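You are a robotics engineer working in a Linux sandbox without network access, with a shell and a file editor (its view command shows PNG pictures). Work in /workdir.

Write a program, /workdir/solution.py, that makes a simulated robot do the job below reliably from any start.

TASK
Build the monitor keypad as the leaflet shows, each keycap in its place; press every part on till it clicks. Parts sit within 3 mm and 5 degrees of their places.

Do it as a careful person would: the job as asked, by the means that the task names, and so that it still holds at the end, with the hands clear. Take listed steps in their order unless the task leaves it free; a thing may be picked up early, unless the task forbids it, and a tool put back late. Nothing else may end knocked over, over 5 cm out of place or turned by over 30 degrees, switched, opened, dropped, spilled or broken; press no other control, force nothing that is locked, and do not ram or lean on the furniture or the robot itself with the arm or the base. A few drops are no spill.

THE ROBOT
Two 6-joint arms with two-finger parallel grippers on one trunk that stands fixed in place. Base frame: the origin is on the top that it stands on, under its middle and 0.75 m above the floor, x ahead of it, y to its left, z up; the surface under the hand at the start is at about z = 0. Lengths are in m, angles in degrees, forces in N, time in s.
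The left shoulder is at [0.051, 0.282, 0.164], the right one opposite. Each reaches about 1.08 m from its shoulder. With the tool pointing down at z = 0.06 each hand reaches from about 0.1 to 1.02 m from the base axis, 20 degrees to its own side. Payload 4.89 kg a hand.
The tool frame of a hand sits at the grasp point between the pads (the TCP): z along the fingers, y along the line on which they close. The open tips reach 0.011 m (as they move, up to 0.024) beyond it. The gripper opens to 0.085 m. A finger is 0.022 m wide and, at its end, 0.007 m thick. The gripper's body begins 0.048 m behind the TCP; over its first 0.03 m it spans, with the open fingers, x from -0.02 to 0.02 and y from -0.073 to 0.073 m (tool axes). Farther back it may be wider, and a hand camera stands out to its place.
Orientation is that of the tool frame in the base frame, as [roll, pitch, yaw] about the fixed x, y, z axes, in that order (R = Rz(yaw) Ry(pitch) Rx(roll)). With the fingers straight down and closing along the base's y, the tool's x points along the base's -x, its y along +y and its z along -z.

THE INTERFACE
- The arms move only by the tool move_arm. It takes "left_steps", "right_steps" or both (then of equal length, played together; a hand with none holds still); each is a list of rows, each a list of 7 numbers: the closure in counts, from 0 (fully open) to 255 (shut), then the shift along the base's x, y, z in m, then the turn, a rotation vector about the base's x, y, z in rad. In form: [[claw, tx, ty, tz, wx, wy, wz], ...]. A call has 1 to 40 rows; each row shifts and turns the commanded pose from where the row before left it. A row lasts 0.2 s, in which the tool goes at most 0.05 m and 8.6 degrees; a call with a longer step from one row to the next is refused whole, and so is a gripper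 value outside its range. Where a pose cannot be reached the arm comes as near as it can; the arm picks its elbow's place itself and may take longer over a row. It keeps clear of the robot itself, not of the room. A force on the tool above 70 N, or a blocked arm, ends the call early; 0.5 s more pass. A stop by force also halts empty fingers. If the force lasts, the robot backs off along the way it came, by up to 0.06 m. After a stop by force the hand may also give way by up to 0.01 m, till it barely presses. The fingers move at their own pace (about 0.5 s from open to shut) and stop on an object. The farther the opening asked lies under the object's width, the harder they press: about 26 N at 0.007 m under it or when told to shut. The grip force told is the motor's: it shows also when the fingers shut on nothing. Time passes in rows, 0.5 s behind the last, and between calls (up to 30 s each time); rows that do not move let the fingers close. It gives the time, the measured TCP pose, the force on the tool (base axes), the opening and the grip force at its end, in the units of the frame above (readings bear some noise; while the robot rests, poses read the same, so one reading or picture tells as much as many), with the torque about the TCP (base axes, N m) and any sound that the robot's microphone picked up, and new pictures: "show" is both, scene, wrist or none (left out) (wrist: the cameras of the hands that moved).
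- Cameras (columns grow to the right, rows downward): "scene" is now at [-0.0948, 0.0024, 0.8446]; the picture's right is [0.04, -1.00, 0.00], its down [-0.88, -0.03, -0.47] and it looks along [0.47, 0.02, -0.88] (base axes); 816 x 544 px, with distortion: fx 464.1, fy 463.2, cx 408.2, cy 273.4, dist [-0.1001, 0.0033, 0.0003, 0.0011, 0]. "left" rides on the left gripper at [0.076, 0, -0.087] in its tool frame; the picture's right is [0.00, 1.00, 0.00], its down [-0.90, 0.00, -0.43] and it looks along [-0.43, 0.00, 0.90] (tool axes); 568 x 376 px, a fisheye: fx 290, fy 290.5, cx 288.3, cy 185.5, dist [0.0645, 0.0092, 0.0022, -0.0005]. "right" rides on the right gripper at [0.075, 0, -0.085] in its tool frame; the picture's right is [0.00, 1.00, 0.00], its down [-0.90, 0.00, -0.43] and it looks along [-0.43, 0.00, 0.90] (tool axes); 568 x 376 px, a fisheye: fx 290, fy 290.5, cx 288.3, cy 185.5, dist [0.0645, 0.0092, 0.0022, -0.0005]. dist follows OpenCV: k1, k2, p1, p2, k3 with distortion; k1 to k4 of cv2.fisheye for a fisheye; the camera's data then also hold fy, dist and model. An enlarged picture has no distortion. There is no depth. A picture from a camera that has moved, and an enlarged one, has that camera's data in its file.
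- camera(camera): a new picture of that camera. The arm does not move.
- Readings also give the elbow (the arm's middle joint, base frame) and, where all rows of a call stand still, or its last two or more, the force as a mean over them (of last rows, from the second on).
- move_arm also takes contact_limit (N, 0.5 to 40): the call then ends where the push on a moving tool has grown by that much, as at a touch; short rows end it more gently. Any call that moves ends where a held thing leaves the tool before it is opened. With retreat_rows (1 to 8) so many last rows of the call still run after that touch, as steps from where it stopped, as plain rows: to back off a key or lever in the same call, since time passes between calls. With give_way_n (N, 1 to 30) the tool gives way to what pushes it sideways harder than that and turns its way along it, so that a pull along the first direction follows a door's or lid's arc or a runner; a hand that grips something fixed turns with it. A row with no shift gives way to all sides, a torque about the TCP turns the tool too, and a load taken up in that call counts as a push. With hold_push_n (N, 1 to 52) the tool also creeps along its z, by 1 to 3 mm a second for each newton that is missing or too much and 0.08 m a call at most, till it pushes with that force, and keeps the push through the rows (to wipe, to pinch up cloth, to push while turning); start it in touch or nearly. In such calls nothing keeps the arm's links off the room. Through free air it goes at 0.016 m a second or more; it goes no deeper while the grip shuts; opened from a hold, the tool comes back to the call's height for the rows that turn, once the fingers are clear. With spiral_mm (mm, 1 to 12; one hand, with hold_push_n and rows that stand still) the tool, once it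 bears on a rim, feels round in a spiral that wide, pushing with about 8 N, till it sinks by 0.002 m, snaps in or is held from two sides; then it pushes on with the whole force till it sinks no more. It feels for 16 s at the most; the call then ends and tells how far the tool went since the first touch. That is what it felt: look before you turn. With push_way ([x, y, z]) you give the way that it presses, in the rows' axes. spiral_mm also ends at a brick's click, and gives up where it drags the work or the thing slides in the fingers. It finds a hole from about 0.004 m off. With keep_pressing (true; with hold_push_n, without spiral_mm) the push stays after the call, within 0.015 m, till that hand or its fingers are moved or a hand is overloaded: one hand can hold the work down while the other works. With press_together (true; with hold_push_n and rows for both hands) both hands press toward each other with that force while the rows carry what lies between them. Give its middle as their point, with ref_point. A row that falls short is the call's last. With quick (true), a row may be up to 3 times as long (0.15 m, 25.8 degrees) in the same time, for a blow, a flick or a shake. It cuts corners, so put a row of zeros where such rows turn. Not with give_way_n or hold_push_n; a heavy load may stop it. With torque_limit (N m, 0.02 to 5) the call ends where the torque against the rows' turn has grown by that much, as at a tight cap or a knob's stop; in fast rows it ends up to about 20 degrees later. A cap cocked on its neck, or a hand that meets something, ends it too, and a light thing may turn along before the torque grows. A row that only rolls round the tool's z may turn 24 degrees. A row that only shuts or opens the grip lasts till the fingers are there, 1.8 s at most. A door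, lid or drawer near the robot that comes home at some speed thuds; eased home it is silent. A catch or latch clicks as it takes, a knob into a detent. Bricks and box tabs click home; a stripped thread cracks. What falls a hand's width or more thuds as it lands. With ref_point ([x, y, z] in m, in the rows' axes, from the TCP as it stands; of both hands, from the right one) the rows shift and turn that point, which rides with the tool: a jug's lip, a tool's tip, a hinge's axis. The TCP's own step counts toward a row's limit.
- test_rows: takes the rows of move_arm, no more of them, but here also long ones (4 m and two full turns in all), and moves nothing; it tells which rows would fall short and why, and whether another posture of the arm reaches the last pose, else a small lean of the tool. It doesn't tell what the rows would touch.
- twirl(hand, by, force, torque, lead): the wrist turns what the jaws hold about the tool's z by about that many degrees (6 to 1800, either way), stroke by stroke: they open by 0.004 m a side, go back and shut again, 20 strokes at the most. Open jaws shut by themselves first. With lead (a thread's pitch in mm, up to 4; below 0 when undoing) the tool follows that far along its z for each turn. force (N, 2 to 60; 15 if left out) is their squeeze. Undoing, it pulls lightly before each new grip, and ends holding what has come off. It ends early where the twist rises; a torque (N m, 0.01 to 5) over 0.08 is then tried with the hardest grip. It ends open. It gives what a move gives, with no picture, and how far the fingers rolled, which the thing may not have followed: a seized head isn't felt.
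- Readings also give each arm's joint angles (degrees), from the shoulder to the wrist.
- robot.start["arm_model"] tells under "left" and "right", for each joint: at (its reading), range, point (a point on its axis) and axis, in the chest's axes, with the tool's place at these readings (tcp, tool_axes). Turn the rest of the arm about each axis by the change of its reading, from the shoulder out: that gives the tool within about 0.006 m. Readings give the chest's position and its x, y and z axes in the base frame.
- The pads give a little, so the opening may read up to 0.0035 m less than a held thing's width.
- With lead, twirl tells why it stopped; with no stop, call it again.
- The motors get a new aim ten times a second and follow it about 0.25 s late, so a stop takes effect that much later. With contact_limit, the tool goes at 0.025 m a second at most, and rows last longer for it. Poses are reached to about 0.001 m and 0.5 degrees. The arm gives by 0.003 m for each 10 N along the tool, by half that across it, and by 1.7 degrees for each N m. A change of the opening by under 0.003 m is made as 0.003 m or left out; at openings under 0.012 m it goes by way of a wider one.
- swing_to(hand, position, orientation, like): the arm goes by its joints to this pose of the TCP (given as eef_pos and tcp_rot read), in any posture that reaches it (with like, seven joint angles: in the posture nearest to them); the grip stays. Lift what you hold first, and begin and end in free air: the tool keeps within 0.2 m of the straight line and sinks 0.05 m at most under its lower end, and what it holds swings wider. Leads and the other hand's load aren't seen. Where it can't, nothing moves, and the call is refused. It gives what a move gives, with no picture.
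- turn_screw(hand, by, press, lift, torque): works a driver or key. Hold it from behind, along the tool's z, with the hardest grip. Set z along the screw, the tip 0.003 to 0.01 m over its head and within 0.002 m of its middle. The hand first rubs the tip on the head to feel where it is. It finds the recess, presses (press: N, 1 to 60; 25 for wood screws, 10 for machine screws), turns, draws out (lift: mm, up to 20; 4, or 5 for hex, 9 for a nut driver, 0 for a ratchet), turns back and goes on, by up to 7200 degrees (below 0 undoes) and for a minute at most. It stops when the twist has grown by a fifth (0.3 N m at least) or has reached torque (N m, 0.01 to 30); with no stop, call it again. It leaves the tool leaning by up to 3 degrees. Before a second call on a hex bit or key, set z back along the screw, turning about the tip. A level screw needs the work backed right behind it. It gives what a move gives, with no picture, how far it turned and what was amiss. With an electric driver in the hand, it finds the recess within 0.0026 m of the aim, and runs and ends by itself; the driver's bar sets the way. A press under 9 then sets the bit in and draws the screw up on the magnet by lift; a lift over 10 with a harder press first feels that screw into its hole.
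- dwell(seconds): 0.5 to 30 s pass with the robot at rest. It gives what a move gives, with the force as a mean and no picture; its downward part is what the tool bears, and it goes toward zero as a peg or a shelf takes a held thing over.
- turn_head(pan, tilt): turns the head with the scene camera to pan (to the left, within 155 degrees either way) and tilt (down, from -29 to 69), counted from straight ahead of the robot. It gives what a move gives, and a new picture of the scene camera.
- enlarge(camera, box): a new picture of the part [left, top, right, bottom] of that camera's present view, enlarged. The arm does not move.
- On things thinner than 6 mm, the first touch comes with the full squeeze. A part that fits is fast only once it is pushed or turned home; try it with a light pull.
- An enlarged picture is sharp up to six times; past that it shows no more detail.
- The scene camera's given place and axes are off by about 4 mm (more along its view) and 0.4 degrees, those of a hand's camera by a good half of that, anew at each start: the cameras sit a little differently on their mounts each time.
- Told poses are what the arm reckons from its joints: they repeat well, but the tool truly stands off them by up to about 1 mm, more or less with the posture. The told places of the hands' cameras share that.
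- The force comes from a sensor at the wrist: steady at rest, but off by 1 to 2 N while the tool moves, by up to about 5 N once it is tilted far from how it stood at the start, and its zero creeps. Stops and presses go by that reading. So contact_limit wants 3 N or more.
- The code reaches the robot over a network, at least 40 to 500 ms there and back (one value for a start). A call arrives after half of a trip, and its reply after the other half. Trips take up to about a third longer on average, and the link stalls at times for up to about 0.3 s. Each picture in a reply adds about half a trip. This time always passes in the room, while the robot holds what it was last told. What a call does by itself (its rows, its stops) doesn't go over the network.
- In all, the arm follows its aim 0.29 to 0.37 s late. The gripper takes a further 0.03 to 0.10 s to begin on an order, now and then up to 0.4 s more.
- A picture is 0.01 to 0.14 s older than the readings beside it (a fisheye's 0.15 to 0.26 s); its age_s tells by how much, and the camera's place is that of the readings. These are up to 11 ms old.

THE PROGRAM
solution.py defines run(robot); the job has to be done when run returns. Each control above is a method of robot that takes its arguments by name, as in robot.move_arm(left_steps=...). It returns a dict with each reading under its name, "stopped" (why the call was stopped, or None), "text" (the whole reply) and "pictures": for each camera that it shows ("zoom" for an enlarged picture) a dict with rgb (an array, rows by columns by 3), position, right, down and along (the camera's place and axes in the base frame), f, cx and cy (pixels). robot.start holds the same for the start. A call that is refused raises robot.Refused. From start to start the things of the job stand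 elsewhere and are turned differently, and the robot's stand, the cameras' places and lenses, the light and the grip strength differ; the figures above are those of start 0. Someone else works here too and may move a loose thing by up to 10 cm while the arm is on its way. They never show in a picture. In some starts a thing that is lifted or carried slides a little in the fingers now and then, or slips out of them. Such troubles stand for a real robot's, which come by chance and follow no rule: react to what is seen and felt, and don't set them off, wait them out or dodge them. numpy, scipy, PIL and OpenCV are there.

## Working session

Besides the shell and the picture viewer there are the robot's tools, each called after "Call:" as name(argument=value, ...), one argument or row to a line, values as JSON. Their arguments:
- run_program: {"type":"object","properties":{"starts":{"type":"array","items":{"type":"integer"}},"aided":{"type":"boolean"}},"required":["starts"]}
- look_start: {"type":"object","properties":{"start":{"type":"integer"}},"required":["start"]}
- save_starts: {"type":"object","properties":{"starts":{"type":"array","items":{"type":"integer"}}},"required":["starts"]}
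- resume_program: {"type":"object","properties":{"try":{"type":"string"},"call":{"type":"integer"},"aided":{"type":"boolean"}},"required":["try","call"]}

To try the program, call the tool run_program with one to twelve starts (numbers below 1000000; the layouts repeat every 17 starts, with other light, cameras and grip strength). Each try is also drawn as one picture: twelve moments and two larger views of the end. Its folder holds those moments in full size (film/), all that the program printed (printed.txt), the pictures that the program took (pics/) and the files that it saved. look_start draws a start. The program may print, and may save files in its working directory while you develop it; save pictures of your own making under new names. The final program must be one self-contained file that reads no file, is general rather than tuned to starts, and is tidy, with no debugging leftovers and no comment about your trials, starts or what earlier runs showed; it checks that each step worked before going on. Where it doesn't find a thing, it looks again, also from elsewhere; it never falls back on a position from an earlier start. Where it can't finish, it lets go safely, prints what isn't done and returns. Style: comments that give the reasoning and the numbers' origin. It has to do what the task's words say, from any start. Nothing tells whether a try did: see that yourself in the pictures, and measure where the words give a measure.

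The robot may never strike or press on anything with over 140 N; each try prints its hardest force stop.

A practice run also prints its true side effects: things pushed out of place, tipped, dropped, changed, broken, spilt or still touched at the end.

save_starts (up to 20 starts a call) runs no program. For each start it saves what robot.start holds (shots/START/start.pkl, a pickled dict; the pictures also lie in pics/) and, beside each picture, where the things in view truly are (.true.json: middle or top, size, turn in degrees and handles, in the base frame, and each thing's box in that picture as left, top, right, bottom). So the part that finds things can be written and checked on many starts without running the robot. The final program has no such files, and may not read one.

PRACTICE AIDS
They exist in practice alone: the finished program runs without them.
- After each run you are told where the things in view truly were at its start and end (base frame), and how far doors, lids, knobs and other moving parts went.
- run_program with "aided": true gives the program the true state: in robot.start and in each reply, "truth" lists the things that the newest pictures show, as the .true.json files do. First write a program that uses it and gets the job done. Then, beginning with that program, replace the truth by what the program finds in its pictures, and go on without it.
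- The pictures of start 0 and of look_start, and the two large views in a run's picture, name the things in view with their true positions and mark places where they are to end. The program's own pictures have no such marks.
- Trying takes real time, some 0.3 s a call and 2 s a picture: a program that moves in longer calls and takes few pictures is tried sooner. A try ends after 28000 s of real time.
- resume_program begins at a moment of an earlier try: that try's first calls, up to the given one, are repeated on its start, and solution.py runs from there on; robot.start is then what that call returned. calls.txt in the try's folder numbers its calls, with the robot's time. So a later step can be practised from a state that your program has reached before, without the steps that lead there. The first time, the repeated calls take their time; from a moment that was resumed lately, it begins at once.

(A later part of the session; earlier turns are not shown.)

```bash
mkdir -p /workdir/src; cd /workdir/src; cat > 00_head.py <<'EOF'
import itertools

import cv2
import numpy as np
from scipy import ndimage
from scipy.optimize import least_squares
from scipy.spatial import ConvexHull
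from scipy.spatial.transform import Rotation

EOF
cat > 10_geom.py <<'EOF'

# ---------------------------------------------------------------- poses (4 x 4, mm and degrees)

X, Y, Z = np.eye(3)


def pose(rot=None, at=(0, 0, 0)):
    out = np.eye(4)
    out[:3, :3] = np.eye(3) if rot is None else rot
    out[:3, 3] = at
    return out


def turn(axis, degrees):
    return Rotation.from_rotvec(unit(axis) * np.radians(degrees)).as_matrix()


def unit(v):
    v = np.asarray(v, float)
    return v / (np.linalg.norm(v, axis=-1, keepdims=True) + 1e-12)


def inverse(t):
    return pose(t[:3, :3].T, -t[:3, :3].T @ t[:3, 3])


def apply(t, points):
    return np.asarray(points, float) @ t[:3, :3].T + t[:3, 3]


def shifted(t, by):
    return pose(t[:3, :3], t[:3, 3] + by)


def twist(d):
    """The pose for a shift d[:3] and a rotation vector d[3:] in degrees."""
    return pose(Rotation.from_rotvec(d[3:], degrees=True).as_matrix(), d[:3])


def rotvec(rot):
    return Rotation.from_matrix(rot).as_rotvec(degrees=True)


def angle(a, b):
    return np.degrees(np.arccos(np.clip(unit(a) @ unit(b), -1, 1)))


def swing(a, b):
    """The smallest rotation that takes direction a to direction b."""
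    axis = np.cross(a, b)
    if np.linalg.norm(axis) < 1e-9:
        axis = np.cross(a, X if abs(unit(a)[0]) < 0.9 else Y)
    return turn(axis, angle(a, b))


def heading(v):
    return np.degrees(np.arctan2(v[1], v[0]))


def wrap(degrees, period=360.0):
    return (degrees + period / 2) % period - period / 2


def pointing_down(yaw):
    """Fingers straight down; at yaw 0 they close along y with the camera toward the robot."""
    return turn(Z, yaw) @ np.diag([-1.0, 1.0, -1.0])

EOF
cat > 20_shapes.py <<'EOF'

# ---------------------------------------------------------------- shapes


def rectangle(w, d=None, at=(0, 0)):
    return np.array([[1, 1], [-1, 1], [-1, -1], [1, -1]]) * [w / 2, (d or w) / 2] + at


def circle(diameter, at=(0, 0), sides=24):
    a = np.arange(sides) * 2 * np.pi / sides
    return np.c_[np.cos(a), np.sin(a)] * diameter / 2 + at


class Solid:
    """A convex body through outlines at rising heights; a single outline makes a flat mark."""

    def __init__(self, colour, *rings, underside=False):
        self.colour, self.flat = colour, len(rings) == 1
        n = len(rings[0][1])
        self.corners = np.vstack([np.c_[outline, np.full(n, z)] for z, outline in rings])
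        self.levels = rings[0][0], rings[-1][0]
        ring = np.arange(n)
        if self.flat:
            self.faces = [ring[::-1] if underside else ring]
        else:
            self.faces = [ring[::-1], ring + n * (len(rings) - 1)]
            self.faces += [np.array([i, (i + 1) % n, (i + 1) % n + n, i + n]) + n * k
                           for k in range(len(rings) - 1) for i in range(n)]
        self.normals = unit([np.cross(self.corners[f], self.corners[np.roll(f, -1)]).sum(0)
                             for f in self.faces])
        self.offsets = np.array([m @ self.corners[f[0]] for m, f in zip(self.normals, self.faces)])

    def edge_samples(self, pitch):
        """Rows of: point, direction, both adjoining normals, and 1 on a rounded side, whose
        edges show only as its outline."""
        sides = {}
        for normal, face in zip(self.normals, self.faces):
            for i, j in zip(face, np.roll(face, -1)):
                sides.setdefault((min(i, j), max(i, j)), []).append(normal)
        rows = []
        for (i, j), normals in sides.items():
            a, b = self.corners[i], self.corners[j]
            rounded = not self.flat and len(self.faces[0]) > 8 and a[2] != b[2]
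            count = max(1, int(np.linalg.norm(b - a) / pitch))
            for s in (np.arange(count) + 1) / (count + 1):
                rows.append([*(a + s * (b - a)), *unit(b - a), *normals[0], *normals[-1], rounded])
        return np.array(rows, float)

    def hides(self, points, eye):
        """Which of the points lie behind this body, seen from the eye."""
        height = points @ self.normals.T - self.offsets + 0.05
        rate = (eye - points) @ self.normals.T
        with np.errstate(divide="ignore", invalid="ignore"):
            crossing = -height / rate
        enter = np.where(rate < 0, crossing, 0).max(1)
        leave = np.where(rate >= 0, crossing, 1).min(1)
        return np.maximum(enter, 0) < leave

    def distance(self, points):
        """Distance from the body: exact in front of a face, too small beyond an edge."""
        return (points @ self.normals.T - self.offsets).max(-1)


class Shape:
    """Solids stacked along z, with the origin in the middle of the underside."""

    def __init__(self, solids, symmetry=1, pitch=1.0):
        self.solids, self.symmetry = solids, symmetry
        self.bodies = [s for s in solids if not s.flat]
        self.corners = np.vstack([s.corners for s in self.bodies or solids])
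        self.middle = (self.corners.min(0) + self.corners.max(0)) / 2
        self.radius = np.linalg.norm(self.corners - self.middle, axis=1).max()
        self.edges = np.vstack([s.edge_samples(pitch) for s in solids])
        self.colours = sorted({s.colour for s in solids})

    def visible_edges(self, eye):
        points, to_eye = self.edges[:, :3], eye - self.edges[:, :3]
        first = (self.edges[:, 6:9] * to_eye).sum(1) > 0
        second = (self.edges[:, 9:12] * to_eye).sum(1) > 0
        seen = np.where(self.edges[:, 12] > 0, first ^ second, first | second)
        seen[seen] = ~self.hides(points[seen], eye)
        return self.edges[seen, :3], self.edges[seen, 3:6]

    def hides(self, points, eye):
        hidden = np.zeros(len(points), bool)
        for body in self.bodies:
            hidden |= body.hides(points, eye)
        return hidden

    def distance(self, points):
        return np.min([body.distance(points) for body in self.bodies], axis=0)


def box(colour, size, at=(0, 0, 0)):
    outline = rectangle(size[0], size[1], at[:2])
    return Solid(colour, (at[2], outline), (at[2] + size[2], outline))

EOF
cat > 30_view.py <<'EOF'

# ---------------------------------------------------------------- pictures and fitting


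def camera_pose(picture):
    axes = np.array([picture["right"], picture["down"], picture["along"]], float).T
    return pose(Rotation.from_matrix(axes).as_matrix(), 1000 * np.asarray(picture["position"]))


class View:
    """An enlarged picture, which is a pinhole camera's. `mount` corrects the camera's told pose."""

    def __init__(self, picture, mount=None):
        self.rgb = np.asarray(picture["rgb"], np.float32)
        self.told = camera_pose(picture)
        self.f, self.centre = picture["f"], np.array([picture["cx"], picture["cy"]])
        self.size = np.array(self.rgb.shape[1::-1])
        # The root evens out the grain and lifts the faint edges between dark faces.
        self.tones = cv2.GaussianBlur(np.sqrt(self.rgb + 4), (0, 0), 1.0)
        self.set_mount(np.eye(4) if mount is None else mount)

    def set_mount(self, mount):
        self.pose = self.told @ mount
        self.eye = self.pose[:3, 3]

    def project(self, points):
        local = (np.asarray(points, float) - self.eye) @ self.pose[:3, :3]
        return self.f * local[..., :2] / local[..., 2:] + self.centre

    def on_level(self, pixel, z):
        ray = self.pose[:3, :3] @ np.r_[(pixel - self.centre) / self.f, 1]
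        return self.eye + ray * (z - self.eye[2]) / ray[2]

    def scale(self, point):
        """Pixels to the millimetre at that point."""
        return self.f / ((point - self.eye) @ self.pose[:3, 2])

    def inside(self, pixels, margin=0):
        return ((pixels > margin) & (pixels < self.size - 1 - margin)).all(-1)


def match_edges(view, shape, place, reach, hiding=()):
    """Pairs the shape's visible edge points with the nearest edges of the picture, up to
    `reach` mm away. Gives the points, the lines' normals and places, and the weights."""
    points, ways = shape.visible_edges(apply(inverse(place), view.eye))
    world = apply(place, points)
    scale = view.scale(apply(place, shape.middle))
    span = max(3.0, reach * scale)
    pixels = view.project(world)
    along = view.project(world + 0.1 * ways @ place[:3, :3].T) - pixels
    keep = view.inside(pixels, span + 2) & (np.linalg.norm(along, axis=1) > 0.025 * scale)
    for other, other_place in hiding:
        back = inverse(other_place)
        keep &= ~other.hides(apply(back, world), apply(back, view.eye))
    points, pixels, along = points[keep], pixels[keep], unit(along[keep])
    normals = along[:, ::-1] * [1, -1]
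    if not len(points):
        return points, normals, np.zeros(0), np.zeros(0)
    step = max(0.5, span / 16)
    offsets = np.arange(-np.ceil(span / step) - 2, np.ceil(span / step) + 3) * step
    lines = pixels[:, None] + offsets[:, None] * normals[:, None]
    profile = sum(cv2.remap(view.tones, np.float32(lines + side * scale * along[:, None]), None,
                            cv2.INTER_LINEAR, borderMode=cv2.BORDER_REPLICATE)
                  for side in (-0.3, -0.15, 0, 0.15, 0.3)) / 5
    slope = np.linalg.norm(profile[:, 2:] - profile[:, :-2], axis=2) / (2 * step)
    left, mid, right = slope[:, :-2], slope[:, 1:-1], slope[:, 2:]
    floor = 0.03 + np.percentile(slope, 35) * 2
    # Strength counts only up to a point, so that a faint edge nearby beats a bold one far off.
    merit = mid ** 2 / (mid ** 2 + floor ** 2) * (mid >= left) * (mid > right)
    best = (merit * mid ** 0.25 * np.exp(-(offsets[2:-2] / span) ** 2)).argmax(1)
    at = np.arange(len(points)), best
    peak = (left[at] - right[at]) / (2 * np.minimum(left[at] - 2 * mid[at] + right[at], -1e-6))
    found = offsets[2:-2][best] + np.clip(peak, -1, 1) * step
    return points, normals, (pixels * normals).sum(1) + found, merit[at] ** 2


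def fit_edges(views, shape, place, reaches=(1.6, 1.0, 0.6, 0.35, 0.35), prior=None, hiding=()):
    """Moves the shape till its edges lie on those of the pictures. `prior` is the expected pose
    with its spread along and about the shape's own axes. Gives the pose and the share of the
    edges that the pictures bear out."""
    centre = pose(at=shape.middle)
    expected, spread = prior or (place, [30] * 6)
    stiffness = 1 / np.asarray(spread, float)
    support = 0.0
    for reach in reaches:
        matches = [(view, *match_edges(view, shape, place, reach, hiding)) for view in views]
        if sum(len(m[1]) for m in matches) < 12:
            return place, 0.0
        for _ in range(3):
            rows, errors, weights, limits = [], [], [], []
            for view, points, normals, lines, weight in matches:
                to_camera = inverse(view.pose) @ place
                local = apply(to_camera, points)
                flat = (normals * local[:, :2]).sum(1) / local[:, 2]
                pull = np.c_[normals, -flat] @ to_camera[:3, :3]
                rows.append(np.c_[pull, np.radians(np.cross(points - shape.middle, pull))])
                errors.append(((lines - normals @ view.centre) / view.f - flat) * local[:, 2])
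                weights.append(weight)
                limits.append(np.maximum(reach / 4, 0.6 * local[:, 2] / view.f))
            rows, errors, limits = np.vstack(rows), np.hstack(errors), np.hstack(limits)
            weights = np.hstack(weights) / (1 + (errors / limits) ** 2) ** 2
            support = np.mean(weights > 0.15)
            # Neighbouring samples share their errors: each counts as good to four times the limit.
            weights = weights / (4 * limits) ** 2
            off = inverse(place @ centre) @ expected @ centre
            off = np.r_[off[:3, 3], rotvec(off[:3, :3])]
            step = np.linalg.solve((rows.T * weights) @ rows + np.diag(stiffness ** 2),
                                   (rows.T * weights) @ errors + stiffness ** 2 * off)
            place = place @ centre @ twist(step) @ inverse(centre)
    return place, support

EOF
cd /workdir; cat > dev/vis.py <<'EOF'
import glob,pickle,json
def loadsrc(upto='99'):
    g={}
    for f in sorted(glob.glob('/workdir/src/*.py')):
        if f.split('/')[-1][:2]<=upto: exec(compile(open(f).read(),f,'exec'),g)
    return g
def draw(g,view,items,crop=None,size=400,gain=1.0):
    import cv2,numpy as np
    if crop is None: c=view.size/2; half=view.size[0]/2
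    else: c=view.project(crop[0]); half=crop[1]*view.scale(crop[0])
    k=size/2/half; M=np.array([[k,0,size/2-k*c[0]],[0,k,size/2-k*c[1]]])
    im=cv2.warpAffine(view.rgb,M,(size,size),flags=cv2.INTER_CUBIC)
    im=np.clip(255*(np.clip(im*gain,0,255)/200)**0.75,0,255).astype(np.uint8)[...,::-1].copy()
    for shape,place in items:
        p,_=shape.visible_edges(g['apply'](g['inverse'](place),view.eye))
        for u in (view.project(g['apply'](place,p))-c)*k+size/2: cv2.circle(im,(int(u[0]*16),int(u[1]*16)),14,(0,255,255),-1,cv2.LINE_AA,4)
    return im
def sheet(ims,cols,path='/tmp/a.png'):
    import cv2,numpy as np
    ims=list(ims)+[np.zeros_like(ims[0])]*(-len(ims)%cols)
    cv2.imwrite(path,np.vstack([np.hstack(ims[i:i+cols]) for i in range(0,len(ims),cols)]))
def loadpic(path):
    import cv2,numpy as np
    j=json.load(open(path[:-4]+'.json')); j['rgb']=cv2.imread(path)[...,::-1]; return j
def unpack(p):
    import cv2
    p=dict(p); p['rgb']=cv2.imdecode(p['rgb'],1); return p
EOF
cat > dev/dims.py <<'EOF'
import sys; sys.path.insert(0,'/workdir/dev')
from vis import *
g=loadsrc('30'); globals().update(g)
np.set_printoptions(precision=2, suppress=True, linewidth=200)
R=rectangle
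def switch(p):
    return Shape([Solid('white',(0,R(p['wb']-1)),(0.5,R(p['wb'])),(p['h1'],R(p['wb']))),Solid('black',(p['h1'],R(p['wf'])),(p['h2'],R(p['wf'])),(p['h3'],R(p['wt']))),
      Solid('orange',(p['h3']+.1,R(p['wo']))),Solid('orange',(p['h3'],R(p['ws'],1.3)),(p['h4'],R(p['ws'],1.3))),Solid('orange',(p['h3'],R(1.3,p['ws'])),(p['h4'],R(1.3,p['ws'])))],pitch=.7)
def cap(p):
    return Shape([Solid('y',(0,R(p['w'])),(p['h1'],R(p['w'])),(p['h2'],R(p['wt']))),Solid('k',(p['h2']+.1,circle(p['dot'])))],pitch=.7)
def display(p):
    return Shape([Solid('gold',(0,R(9.7,2.3)),(5.5,R(9.7,2.3))),Solid('b',(5.5,R(p['l'],p['w'])),(p['h'],R(p['l'],p['w']))),Solid('k',(p['h']+.2,R(p['ls'],p['ws'])))],pitch=.7)
def knob(p):
    return Shape([Solid('k',(0,circle(p['d'])),(p['h']-1,circle(p['d'])),(p['h'],circle(p['d']-2))),Solid('g',(p['h']+.1,circle(p['dc'])))],pitch=.7)
mount=twist(np.r_[0.87,3.16-13.1*0.43*1,-13.33+13.1*.903,-0.196,0.017,-0.162]*[1,1,1,1,1,1])
mount=twist(np.r_[0.87,3.156+13.1*(-0.43)*1,-13.33+13.1*.903,-0.196,0.017,-0.162]) if 0 else mount
D='/workdir/runs/004_start0/pics/'
ims=[]
for name,fn,p,pics,c,yaw,m in (('switch',switch,dict(wb=14,h1=5.5,wf=15.6,h2=9,h3=12,wt=12.5,wo=6.8,ws=4,h4=16),('027','032'),(229,26,7),-125,mount),
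   ('cap',cap,dict(w=18,h1=3.5,h2=9.7,wt=14.4,dot=3.4),('049','054'),(253,-217,7),-117,None),
   ('display',display,dict(l=36,w=16,h=14.5,ls=30,ws=11),('037','042'),(240,117,7),-38,mount),
   ('knob',knob,dict(d=20,h=16,dc=16),('059','064'),(304,-295,7),0,None)):
    for n in pics:
        v=View(loadpic(D+n+'_zoom.png'),m); s=fn(p); T=pose(turn(Z,yaw),c)
        T,sup=fit_edges([v],s,T,reaches=(3,3,2,2,1.5,1,.6,.35,.35),prior=(T,[10,10,5,.2,.2,3]))
        print(name,T[:3,3],rotvec(T[:3,:3]),sup)
        ims.append(draw(g,v,[(s,T)],(apply(T,s.middle),s.radius*1.05),330))
sheet(ims,4)
EOF
python3 dev/dims.py
```

```text
switch [227.88  25.29   7.62] [  -0.      0.01 -125.27] 0.7218543046357616
switch [228.86  25.18   7.77] [   0.01    0.01 -125.24] 0.7350993377483444
cap [ 258.45 -217.51   -0.48] [  -0.     -0.   -116.91] 0.564
cap [ 249.82 -217.28    8.64] [  -0.      0.   -116.93] 0.396
display [240.05 115.74   6.15] [  0.01   0.04 -38.34] 0.7352941176470589
display [239.32 115.19   6.18] [  0.02  -0.   -37.82] 0.43283582089552236
knob [ 306.99 -295.05    3.08] [ 0.    0.01 -0.09] 0.31835205992509363
knob [ 303.37 -292.93    5.27] [-0.   -0.01  0.1 ] 0.20973782771535582
```

View /tmp/a.png

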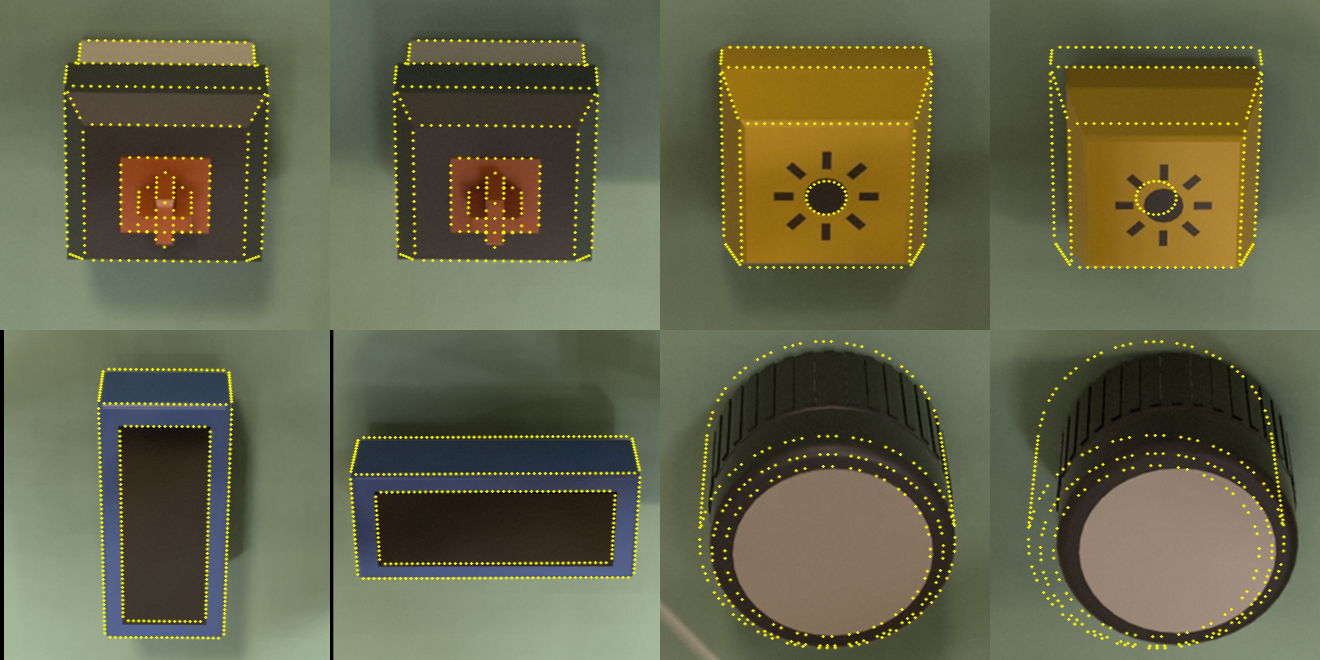

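```bash
cd /workdir; cat > dev/dims2.py <<'EOF'
import sys; sys.path.insert(0,'/workdir/dev')
from vis import *
g=loadsrc('30'); globals().update(g)
np.set_printoptions(precision=2, suppress=True, linewidth=200)
R=rectangle
def case(p):
    S=[Solid('dark',(p['hs'],circle(p['ds'],(sx*75,sy*17),16))) for sx in(-1,1) for sy in(-1,1)]
    for k in range(4):
        at=(p['w0']+k*p['pitch'],0)
        S+=[Solid('dark',(0,R(p['wo'],at=at)))]
    S+=[Solid('dark',(0,R(p['sl'],p['sw'],(p['s0'],0))))]
    return S
def shaft(p):
    at=(p['k0'],p['ky'])
    return [Solid('steel',(0,circle(p['dn'],at,6)@np.eye(2) if 0 else circle(p['dn'],(0,0),6)[:,::-1][::-1]+at),(p['hn'],circle(p['dn'],(0,0),6)[:,::-1][::-1]+at)),
            Solid('steel',(p['hn'],circle(p['dk'],at,16)),(p['hk']-.6,circle(p['dk'],at,16)),(p['hk'],circle(p['dk']-1.2,at,16)))]
P=dict(hs=0.1,ds=3.75,w0=-22,pitch=19.05,wo=16,sl=12.1,sw=4.5,s0=-56,k0=63,ky=0,dn=12,hn=2,dk=6,hk=12)
def rect_align(v,T,S):
    k=2; xs,ys=np.meshgrid(np.arange(-92,92,1/k),np.arange(-34,34,1/k))
    uv=v.project(apply(T,np.stack([xs,ys,0*xs],-1))).astype(np.float32)
    im=cv2.remap(v.tones.mean(2),uv,None,cv2.INTER_LINEAR,borderMode=cv2.BORDER_REPLICATE)
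    im=im-cv2.GaussianBlur(im,(0,0),8*k)
    t=np.ones((44*k,160*k),np.float32)
    for s in S: cv2.fillConvexPoly(t,np.int32((s.corners[:,:2]+[80,22])*k*16),0,8,4)
    t=t-cv2.GaussianBlur(t,(0,0),8*k)
    r=cv2.matchTemplate(im,t,cv2.TM_CCOEFF_NORMED); _,m,_,l=cv2.minMaxLoc(r)
    return T@pose(at=(l[0]/k-12,l[1]/k-12,0)),m
def calibrate(views,T):
    sh=Shape(case(P)); fits=[]
    for v in views:
        T1,m=rect_align(v,T,case(P))
        T1,s=fit_edges([v],sh,T1,prior=(T1,[5,5,5,.5,.5,2])); fits.append(T1)
    x=np.zeros(12)
    for it in range(2):
        M=[match_edges(v,sh,t,.5) for v,t in zip(views,fits)]
        def f(x):
            out=[]
            for v,(pts,n,l,w) in zip(views,M):
                v.set_mount(twist(x[:6])); e=((v.project(apply(T@twist(x[6:]),pts))*n).sum(1)-l)/v.scale(T[:3,3])*w**.5; out.append(e)
            return np.hstack(out+[x[8:11]*[30,100,100]])
        r=least_squares(f,x,loss='soft_l1',f_scale=.15); x=r.x; f(x)
    return twist(x[:6]),T@twist(x[6:]),x,np.abs(r.fun).mean()
if __name__=='__main__':
  out={}
  for s in (4,6,8,13,10,29):
    d=pickle.load(open(f'/workdir/runs/007_start{s}/data.pkl','rb'))
    T=pose(turn(Z,-90),np.r_[d['case'][:2]*1000,25])
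    for hand in('left','right'):
        views=[View(unpack(e['pic'])) for e in d['D'] if e['what']=='case' and e['hand']==hand]
        m,T1,x,res=calibrate(views,T); print(s,hand,x,'%.3f'%res); out[s,hand]=m,T1
  D,S=pickle.load(open('/workdir/runs/006_start0/caseviews.pkl','rb'))
  for hand in('left','right'):
    views=[View(e['pic']) for e in D if e['hand']==hand and e['half']==170]
    m,T1,x,res=calibrate([views[i] for i in (0,1,4,5)],pose(turn(Z,-90),(328,-5,25))); print(0,hand,x,'%.3f'%res); out[0,hand]=m,T1
  pickle.dump(out,open('/workdir/dev/mounts.pkl','wb'))
EOF
python3 dev/dims2.py
```

```text
4 left [ 21.03   5.66   5.32  -0.57 -10.52  24.05  -0.28  -1.28  -0.     0.     0.   -27.75] 0.319
4 right [-5.37 -5.9   0.86 -0.67  2.57 -8.4   0.85  0.2  -0.   -0.    0.    7.45] 0.331
6 left [ 12.1   -1.1   -5.71  -0.86  -6.39  17.65  -0.34   1.13  -0.    -0.     0.   -10.48] 0.331
6 right [ 7.43 -0.11  0.05  0.52 -2.55  2.08 -0.62 -0.22 -0.   -0.   -0.   -2.21] 0.364
8 left [-22.47   6.48  -2.03  -0.19  10.39 -20.78   0.27   2.01  -0.     0.    -0.    13.3 ] 0.291
8 right [ 26.95   6.01   3.36  -0.81 -11.99  25.27   0.07  -0.14  -0.    -0.    -0.   -12.13] 0.287
13 left [  57.57   77.76   29.38   -0.9   -50.68  106.41    0.62   -0.83   -0.     -0.     -0.   -117.5 ] 0.391
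13 right [-1.45  2.04 -8.31  0.99  0.66 -2.28  1.07 -0.82 -0.    0.    0.    2.28] 0.369
10 left [-8.95 -4.84 -3.    0.27  3.09 -4.97  1.67 -0.2  -0.   -0.    0.    4.75] 0.305
10 right [ 13.21  -0.11  -0.56  -0.26  -6.08  10.05   0.2   -0.26  -0.    -0.    -0.   -10.93] 0.251
29 left [-27.15   8.5    1.66   0.36  14.83 -33.36   1.66   0.1   -0.    -0.     0.    22.84] 0.285
29 right [-58.13  49.05  22.88   0.28  38.03 -75.86   0.15  -0.02  -0.     0.    -0.    52.36] 0.300
0 left [-2.39 -9.5  -4.87 -1.69  1.59 -4.47  0.82 -0.61 -0.    0.   -0.    4.69] 0.327
0 right [ -3.98 -14.31  -6.45  -2.73  -0.56  -3.05   1.24  -0.87  -0.    -0.    -0.     1.83] 0.395
```

```bash
cd /workdir; python3 - <<'EOF'
s=open('dev/dims2.py').read()
s=s.replace("sh=Shape(case(P)); fits=[]","sh=Shape(case(P)[:4]); fits=[]").replace("out+[x[8:11]*[30,100,100]]","out+[x[8:11]*[30,100,100],x[:6]*[.1,.1,.1,1.2,1.2,1.2]]")
s=s.replace("[1:],'%.3f'","")
open('dev/dims2.py','w').write(s)
EOF
python3 dev/dims2.py
```

```text
4 left [-0.59  2.94  4.53  0.15  0.24  0.06 -0.15 -1.66 -0.   -0.    0.    0.11] 0.227
4 right [ 0.76 -8.03  3.28 -0.83  0.03 -0.07 -0.1  -0.09 -0.   -0.    0.   -0.12] 0.231
6 left [ 2.68 -9.57  0.12 -3.25 -2.62  1.23  1.45  0.59 -0.   -0.    0.    6.26] 0.310
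6 right [ 2.29  1.18  4.48  1.29 -0.92 -0.12  0.26 -0.18 -0.    0.    0.   -0.3 ] 0.230
8 left [-1.98 -1.99 -3.99 -1.19  0.72  0.08  0.94  1.83 -0.    0.   -0.    0.24] 0.297
8 right [ 0.49  2.18  0.78  0.23  0.02  0.01  0.26 -0.16 -0.   -0.    0.    0.14] 0.181
13 left [ 3.97 -6.79 -3.77 -1.48 -1.55 -0.11  0.24 -1.42 -0.   -0.   -0.   -0.57] 0.305
13 right [-0.2  -4.79 -2.98 -1.16  0.18 -0.08  0.04 -1.07 -0.   -0.   -0.   -5.3 ] 0.264
10 left [-2.09 -5.47 -2.88  0.26  0.52  0.01  1.39 -0.06 -0.   -0.    0.   -0.07] 0.185
10 right [ 0.48 -0.52 -0.55 -0.13 -0.42 -0.07  0.16 -0.14 -0.   -0.    0.   -0.23] 0.126
29 left [ 0.73  1.41 -1.58  0.45  1.34  0.05  1.26  0.24 -0.    0.   -0.   -0.05] 0.307
29 right [ 0.62  1.63  0.38  0.09  0.06  0.01 -0.3  -0.17 -0.   -0.   -0.   -0.08] 0.327
0 left [ 5.07 -7.17 -4.71 -1.05 -0.95 -0.78  1.37 -0.52 -0.    0.    0.    0.06] 0.388
0 right [-5.81 -0.19 -3.91  1.68  0.21 -2.31  0.98 -1.01 -0.    0.    0.    2.21] 0.381
```

```bash
cd /workdir; cat > /tmp/t.py <<'EOF'
import sys; sys.path.insert(0,'/workdir/dev')
from dims2 import *
d=pickle.load(open(f'/workdir/runs/007_start6/data.pkl','rb'))
T=pose(turn(Z,-90),np.r_[d['case'][:2]*1000,25]); ims=[]
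for e in d['D']:
    if e['what']=='case' and e['hand']=='left':
        v=View(unpack(e['pic'])); T1,m=rect_align(v,T,case(P)); sh=Shape(case(P)[:4])
        T2,s=fit_edges([v],sh,T1,prior=(T1,[5,5,5,.5,.5,2])); print(m,T1[:3,3],T2[:3,3],s)
        ims.append(draw(g,v,[(Shape(case(P)),T2)],None,440))
sheet(ims,3)
EOF
python3 /tmp/t.py
```

```text
0.6615537405014038 [329.   46.5  25. ] [329.37  47.85  24.34] 0.1875
0.5792431235313416 [330.5  44.5  25. ] [330.66  45.02  23.55] 0.484375
0.689210057258606 [327.5  42.   25. ] [326.99  40.87  24.02] 0.453125
```

View /tmp/a.png

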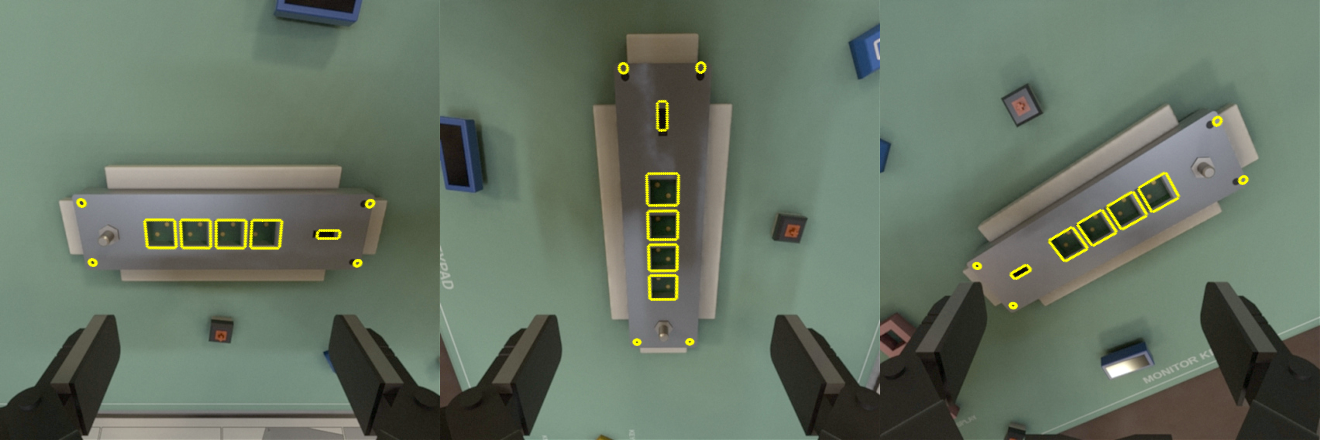

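```bash
cd /workdir; python3 - <<'EOF'
s=open('dev/dims2.py').read()
s=s.replace("T1,m=rect_align(v,T,case(P))\n","T1,m=max((rect_align(v,shifted(T,dz*Z),case(P)) for dz in range(-10,9,2)),key=lambda a:a[1])\n")
s=s.replace("x[8:11]*[30,100,100]","x[8:11]*[.01,100,100]")
open('dev/dims2.py','w').write(s)
EOF
python3 dev/dims2.py
```

```text
4 left [   0.27  -68.73  156.07    0.04    0.01    0.     -0.16   -1.35 -169.34   -0.     -0.      0.05] 0.150
4 right [   0.52  -73.63  147.27    0.1     0.02    0.01    0.06    0.28 -160.22    0.      0.     -0.25] 0.158
6 left [ -4.65 -36.48  67.22   0.1    0.    -0.     0.53   1.02 -80.73   0.     0.     0.16] 0.172
6 right [ 0.23 -1.77  1.9  -0.09 -0.17 -0.01  0.31 -0.24  0.21 -0.   -0.   -0.14] 0.144
8 left [-0.32 -0.29  0.32 -0.03  0.14  0.04  0.95  1.8  -3.35 -0.    0.    0.11] 0.058
8 right [  0.74  -5.55  16.17   0.14  -0.04  -0.02   0.25  -0.14 -17.14  -0.     0.     0.18] 0.157
13 left [  -0.72  -79.97  151.62    0.09   -0.01    0.      0.67   -2.04 -174.47    0.     -0.     -0.06] 0.162
13 right [  -0.03  -63.11  118.59    0.11   -0.14   -0.      0.89   -1.24 -138.25    0.     -0.      0.02] 0.170
10 left [  -0.18  -68.45  131.01    0.38    0.04   -0.01    1.71    0.28 -147.58    0.      0.     -0.2 ] 0.167
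10 right [ 0.35 -1.59  1.52 -0.16 -0.39 -0.07  0.15 -0.13 -2.31 -0.    0.   -0.2 ] 0.130
29 left [   0.38  -53.11  169.28    0.05    0.      0.    -16.02    8.56 -163.83   -0.     -0.     -0.74] 0.150
29 right [   0.48  -66.76  147.8     0.06   -0.02   -0.01    0.35    0.03 -155.88    0.      0.      0.03] 0.154
0 left [   1.4   -80.77  158.66    0.05    0.01   -0.01    0.9    -0.58 -177.1     0.      0.     -0.42] 0.130
0 right [  -5.95  -93.47  165.81    0.07   -0.04   -0.01   -0.05   -0.12 -194.9     0.      0.      0.1 ] 0.131
```

```bash
cd /workdir; sed -i 's/x\[8:11\]\*\[.01,100,100\]/x[8:11]*[30,100,100]/' dev/dims2.py; cat > /tmp/t.py <<'EOF'
import sys; sys.path.insert(0,'/workdir/dev')
from dims2 import *
ims=[]
for st in (4,10):
  d=pickle.load(open(f'/workdir/runs/007_start{st}/data.pkl','rb'))
  T=pose(turn(Z,-90),np.r_[d['case'][:2]*1000,25])
  for e in d['D']:
    if e['what']=='case':
        v=View(unpack(e['pic'])); T1,m=max((rect_align(v,shifted(T,dz*Z),case(P)) for dz in range(-10,9,2)),key=lambda a:a[1]); sh=Shape(case(P)[:4])
        T2,s=fit_edges([v],sh,T1,prior=(T1,[5,5,5,.5,.5,2])); print('%.2f'%m,T1[:3,3],T2[:3,3],rotvec(T2[:3,:3]),s)
        if st==4 and e['hand']=='left':
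            for sx in(-75,75): ims.append(draw(g,v,[(Shape(case(P)),T2)],(apply(T2,[sx*.8,0,0]),30),300))
sheet(ims,3)
EOF
python3 /tmp/t.py
```

```text
0.77 [374.  -5.  25.] [374.04  -5.01  26.06] [ -0.03  -0.03 -89.88] 1.0
0.69 [376.  -3.  25.] [376.25  -2.54  25.85] [  0.01   0.04 -89.95] 1.0
0.64 [376.5  -7.   25. ] [376.34  -7.1   25.79] [ -0.    -0.02 -89.98] 1.0
0.77 [379.5  -5.   27. ] [379.44  -5.04  27.33] [  0.02   0.   -90.07] 1.0
0.62 [378.  -3.  27.] [378.21  -3.    27.24] [ -0.01  -0.01 -90.02] 1.0
0.73 [376.  -5.  27.] [375.97  -5.08  27.08] [  0.     0.   -90.06] 1.0
0.77 [331.   -6.5  25. ] [331.28  -6.33  25.  ] [  0.    -0.04 -90.12] 1.0
0.70 [328. -10.  23.] [328.27  -9.84  25.1 ] [ -0.05  -0.04 -90.21] 1.0
0.79 [325.   -4.5  25. ] [325.27  -4.5   25.21] [  0.01   0.01 -90.1 ] 1.0
0.74 [328.5  -4.   23. ] [328.35  -4.09  24.42] [  0.01   0.04 -90.21] 1.0
0.72 [327.   -4.5  23. ] [327.04  -4.93  24.57] [ -0.03  -0.   -90.12] 1.0
0.67 [328.5  -5.5  23. ] [328.65  -5.45  24.53] [  0.02   0.01 -90.12] 1.0
```

View /tmp/a.png

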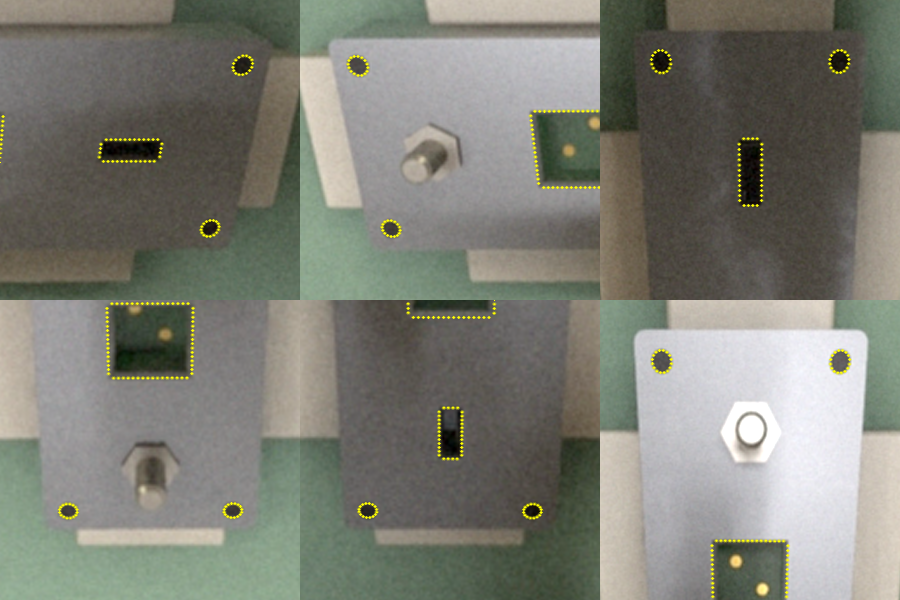

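```bash
cd /workdir; python3 dev/dims2.py; cat > dev/dims3.py <<'EOF'
import sys; sys.path.insert(0,'/workdir/dev')
from dims2 import *
M=pickle.load(open('/workdir/dev/mounts.pkl','rb'))
def fitdims(fn,p,groups,free,prior,reach=(2,1.5,1,.6,.4)):
    """groups: list of (views, T)"""
    p=dict(p)
    for it in range(4):
        sh=fn(p); A=[];b=[];W=[]; pert=[fn({**p,k:p[k]+1e-5}) for k in free]; sups=[]
        for gi,(views,T) in enumerate(groups):
            T0=T
            T,s=fit_edges(views,sh,T,reaches=reach if it==0 else (.6,.4),prior=(T,prior)); groups[gi]=(views,T); sups.append(s)
            if s<0.45: continue
            for v in views:
                pts,n,l,w=match_edges(v,sh,T,.5)
                idx=np.linalg.norm(pts[:,None]-sh.edges[None,:,:3],axis=2).argmin(1); sc=v.scale(T[:3,3])
                f=lambda T,q:((v.project(apply(T,q))*n).sum(1)-l)/sc
                e=f(T,pts); J=np.zeros((len(e),len(free)+6*len(groups)))
                for j,s2 in enumerate(pert):
                    if len(s2.edges)==len(sh.edges): J[:,j]=(f(T,s2.edges[idx,:3])-e)/1e-5
                for j in range(6): J[:,len(free)+6*gi+j]=(f(T@twist(np.eye(6)[j]*1e-4),pts)-e)/1e-4
                A.append(J); b.append(-e); W.append(w/(1+(e/.15)**2)**2)
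        A=np.vstack(A);b=np.hstack(b);W=np.hstack(W)/.3**2
        H=(A.T*W)@A+np.diag(np.r_[[1/2**2]*len(free),np.tile(1/np.array(prior,float)**2,len(groups))])
        x=np.linalg.solve(H,(A.T*W)@b)
        for j,k in enumerate(free): p[k]+=x[j]
    print({k:round(float(p[k]),2) for k in free}, 'sup',np.round(sups,2))
    return p
def switch(p):
    return Shape([Solid('white',(0,R(p['wb']-1)),(0.5,R(p['wb'])),(p['h1'],R(p['wb']))),Solid('black',(p['h1'],R(p['wf'])),(p['h2'],R(p['wf'])),(p['h3'],R(p['wt']))),
      Solid('orange',(p['h3']+.1,R(p['wo']))),Solid('orange',(p['h3'],R(p['ws'],p['ts'])),(p['h4'],R(p['ws'],p['ts']))),Solid('orange',(p['h3'],R(p['ts'],p['ws'])),(p['h4'],R(p['ts'],p['ws'])))],pitch=.713)
def cap(col):
  def f(p):
    z=p['h2']+.1
    m=dict(yellow=[circle(p.get('dot',3.4),sides=16)],red=[circle(p.get('ro',8),sides=16),circle(p.get('ri',6),sides=16)],blue=[R(p.get('so',8)),R(p.get('si',6))],green=[R(p.get('q',3),at=(a*p.get('qo',2),b*p.get('qo',2))) for a in(-1,1) for b in(-1,1)])[col]
    return Shape([Solid('y',(0,R(p['w'])),(p['h1'],R(p['w'])),(p['h2'],R(p['wt'])))]+[Solid('k',(z,o)) for o in m],pitch=.713)
  return f
def display(p):
    return Shape([Solid('gold',(0,R(9.7,2.3)),(5.5,R(9.7,2.3))),Solid('b',(5.5,R(p['l'],p['w'])),(p['h'],R(p['l'],p['w']))),Solid('k',(p['hs'],R(p['ls'],p['ws'])))],pitch=.713)
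def knob(p):
    return Shape([Solid('k',(0,circle(p['d'])),(p['h1'],circle(p['d'])),),Solid('k',(p['h1'],circle(p['d2'])),(p['h']-.5,circle(p['d2']))),Solid('g',(p['h'],circle(p['dc'])))],pitch=.713)
def groups(key):
    G=[]
    for s in (4,6,8,13,10,29):
        d=pickle.load(open(f'/workdir/runs/007_start{s}/data.pkl','rb')); E=[e for e in d['D'] if e['what']=='part' and key in e['t']['name'] and e['t']['tilt']==0]
        for a,b in zip(E[::2],E[1::2]):
            t=a['t']; m,Tc=M[s,a['hand']]; off=Tc[:3,3]-np.r_[d['case'][:2]*1000,25]
            G.append(([View(unpack(e['pic']),m) for e in (a,b)],pose(turn(Z,t['yaw']),np.r_[np.array(t['centre'][:2])*1000,t['foot_top_z'][0]*1000]+off)))
    return G
if __name__=='__main__':
  ims=[]
  for key,fn,p in (('switch',switch,dict(wb=14,h1=5.5,wf=15.6,h2=9,h3=12,wt=12.5,wo=6.8,ws=4,ts=1.3,h4=16)),
    ('yellow key',cap('yellow'),dict(w=18,h1=3.5,h2=9.7,wt=14.4,dot=3.4)),('red key',cap('red'),dict(w=18,h1=3.5,h2=9.7,wt=14.4,ro=8.6,ri=6.4)),('blue key',cap('blue'),dict(w=18,h1=3.5,h2=9.7,wt=14.4,so=8,si=6)),('green key',cap('green'),dict(w=18,h1=3.5,h2=9.7,wt=14.4,q=3,qo=2)),
    ('display',display,dict(l=36,w=16,h=14.5,hs=14.7,ls=30,ws=11)),('knob',knob,dict(d=20,d2=19.5,h1=11,h=15.5,dc=16))):
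    G=groups(key)[:10]; G0=[T for v,T in G]; p=fitdims(fn,p,G,[k for k in p if not(key=='switch' and k=='h1')],[3,3,2,.3,.3,2])
    print(key,'dz',np.array([T[2,3]-T0[2,3] for (v,T),T0 in zip(G,G0)]))
    v,T=G[-1]; s=fn(p); ims.append(draw(g,v[1],[(s,T)],(apply(T,s.middle),s.radius*1.05),330))
  D,S=pickle.load(open('/workdir/runs/006_start0/caseviews.pkl','rb'))
  m,T=M[0,'left']; G=[([View(e['pic'],m) for e in D[k*4+1:k*4+4]],T) for k in range(8)]
  fn=lambda p:Shape(case(p)+shaft(p),pitch=.713)
  p=fitdims(fn,P,G,[k for k in P if k!='hs'],[2,2,2,.3,.3,1],reach=(1,.6,.4))
  v,T=G[0]; ims.append(draw(g,v[2],[(fn(p),T)],(apply(T,[63,0,5]),14),330))
  sheet(ims,4)
EOF
python3 dev/dims3.py
```

```text
4 left [-0.59  2.94  4.53  0.15  0.24  0.06 -0.15 -1.66 -0.   -0.    0.    0.11] 0.227
4 right [ 0.81 -8.35  3.48 -0.94  0.03 -0.07 -0.19 -0.13 -0.   -0.    0.   -0.12] 0.225
6 left [-4.41  0.76 -9.47  0.02  0.12 -0.73  0.96  1.02 -0.   -0.    0.    1.07] 0.222
6 right [ 2.09  1.25  4.5   1.31 -0.87 -0.13  0.25 -0.18 -0.    0.    0.   -0.23] 0.216
8 left [-2.11 -2.72 -4.3  -1.46  0.76  0.07  0.96  1.82 -0.    0.   -0.    0.26] 0.271
8 right [ 0.42  2.06  0.78  0.2   0.04  0.02  0.27 -0.15 -0.   -0.    0.    0.15] 0.183
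13 left [ -1.99  -2.38 -10.58   0.07   0.25   0.05   0.59  -1.34  -0.    -0.    -0.    -0.1 ] 0.278
13 right [  1.1    0.46 -10.77   0.75  -0.45   0.01   0.92  -0.7   -0.    -0.    -0.     0.1 ] 0.271
10 left [-2.12 -5.47 -2.89  0.26  0.52  0.    1.39 -0.05 -0.   -0.    0.   -0.05] 0.188
10 right [ 0.49 -0.5  -0.55 -0.13 -0.43 -0.07  0.16 -0.14 -0.   -0.    0.   -0.23] 0.127
29 left [ 0.69  1.34 -1.58  0.43  1.35  0.05  1.25  0.24 -0.    0.   -0.   -0.04] 0.314
29 right [ 2.35 -1.23 12.79  0.07 -0.49 -0.09  0.22 -0.15 -0.    0.   -0.    0.04] 0.232
0 left [ 4.64 -7.41 -4.67 -1.12 -0.8  -1.    1.36 -0.49 -0.    0.    0.    0.34] 0.407
0 right [ -6.07  -3.66 -21.24   0.43   0.16   0.02   0.25  -0.87  -0.     0.     0.     0.5 ] 0.351Traceback (most recent call last):
  File "/workdir/dev/dims3.py", line 54, in <module>
    G=groups(key)[:10]; G0=[T for v,T in G]; p=fitdims(fn,p,G,[k for k in p if not(key=='switch' and k=='h1')],[3,3,2,.3,.3,2])
                                               ~~~~~~~^^^^^^^^^^^^^^^^^^^^^^^^^^^^^^^^^^^^^^^^^^^^^^^^^^^^^^^^^^^^^^^^^^^^^^^^^
  File "/workdir/dev/dims3.py", line 22, in fitdims
    A=np.vstack(A);b=np.hstack(b);W=np.hstack(W)/.3**2
    return _nx.concatenate(arrs, 0, dtype=dtype, casting=casting)
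           ~~~~~~~~~~~~~~~^^^^^^^^^^^^^^^^^^^^^^^^^^^^^^^^^^^^^^^
ValueError: need at least one array to concatenate
```

View /tmp/a.png

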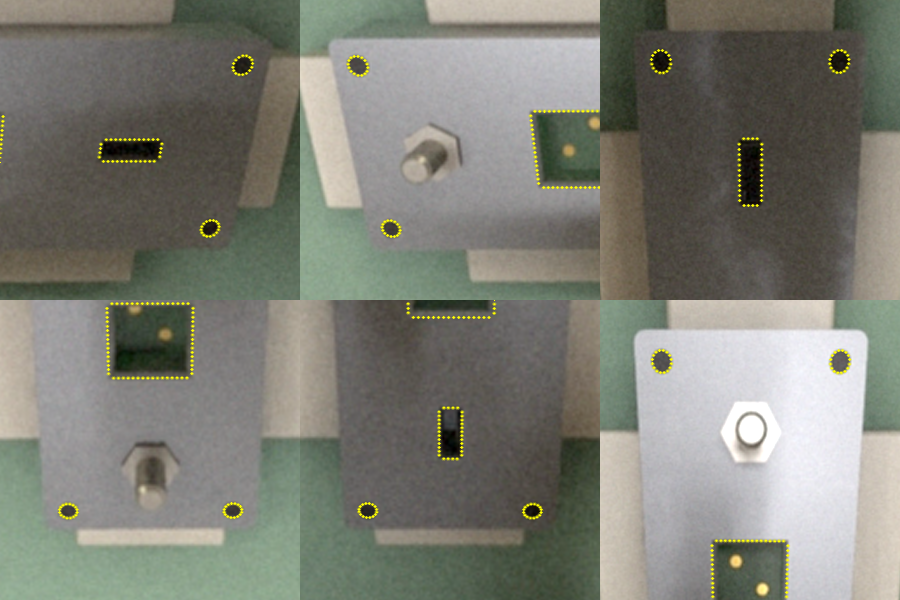

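```bash
cd /workdir; sed -i 's/    for it in range(2):/    for it in range(1):/' dev/dims2.py; python3 dev/dims2.py; python3 dev/dims3.py
```

```text
4 left [-0.85  1.    1.8  -0.2   0.29  0.07 -0.18 -1.72  0.    0.   -0.    0.11] 0.048
4 right [ 0.53 -2.81  1.29 -0.1  -0.01 -0.13 -0.38 -0.25  0.    0.    0.    0.07] 0.071
6 left [-1.67  0.04 -5.18 -0.08 -0.17 -0.    0.73  0.73 -0.    0.    0.    0.12] 0.070
6 right [ 0.29 -1.83  2.14 -0.08 -0.19  0.03  0.3  -0.24  0.   -0.   -0.   -0.19] 0.105
8 left [-0.35  1.15 -2.71 -0.03  0.15  0.04  0.95  1.79 -0.   -0.    0.    0.11] 0.057
8 right [ 0.54  1.69  0.42  0.12 -0.01 -0.01  0.29 -0.18 -0.   -0.    0.    0.15] 0.065
13 left [-0.9  -1.03 -5.5   0.1   0.08  0.05  0.66 -1.51 -0.   -0.    0.    0.02] 0.103
13 right [ 0.19 -0.48 -5.34  0.13 -0.1   0.1   0.57 -1.16 -0.   -0.   -0.   -0.13] 0.076
10 left [-1.09 -2.33 -1.38  0.22  0.27 -0.03  1.47 -0.01 -0.   -0.   -0.   -0.06] 0.055
10 right [ 0.44 -0.59 -0.54 -0.15 -0.41 -0.07  0.17 -0.13 -0.   -0.    0.   -0.22] 0.069
29 left [ 0.66  0.59 -0.75  0.21  0.5   0.03  1.26  0.15 -0.   -0.    0.    0.24] 0.072
29 right [ 0.72 -1.01  5.76 -0.12 -0.11 -0.05  0.27 -0.13  0.   -0.   -0.   -0.01] 0.052
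0 left [ 0.82 -2.05 -1.69 -0.07  0.03 -0.13  1.07 -0.51 -0.   -0.    0.   -0.01] 0.058
0 right [ -2.82  -1.59 -10.63   0.27   0.     0.21   0.18  -0.79  -0.    -0.     0.    -0.05] 0.066
{'wb': 14.06, 'wf': 15.58, 'h2': 9.6, 'h3': 12.13, 'wt': 12.42, 'wo': 6.98, 'ws': 4.04, 'ts': 1.24, 'h4': 15.99} sup [0.46 0.43 0.63 0.62 0.44 0.56 0.55 0.54 0.48 0.63]
switch dz [-0.02  0.03 -0.53  0.37 -0.51  0.21  0.72  0.02  0.13  0.18]Traceback (most recent call last):
  File "/workdir/dev/dims3.py", line 54, in <module>
    G=groups(key)[:10]; G0=[T for v,T in G]; p=fitdims(fn,p,G,[k for k in p if not(key=='switch' and k=='h1')],[3,3,2,.3,.3,2])
                                               ~~~~~~~^^^^^^^^^^^^^^^^^^^^^^^^^^^^^^^^^^^^^^^^^^^^^^^^^^^^^^^^^^^^^^^^^^^^^^^^^
  File "/workdir/dev/dims3.py", line 22, in fitdims
    A=np.vstack(A);b=np.hstack(b);W=np.hstack(W)/.3**2
    return _nx.concatenate(arrs, 0, dtype=dtype, casting=casting)
           ~~~~~~~~~~~~~~~^^^^^^^^^^^^^^^^^^^^^^^^^^^^^^^^^^^^^^^
ValueError: need at least one array to concatenate
```

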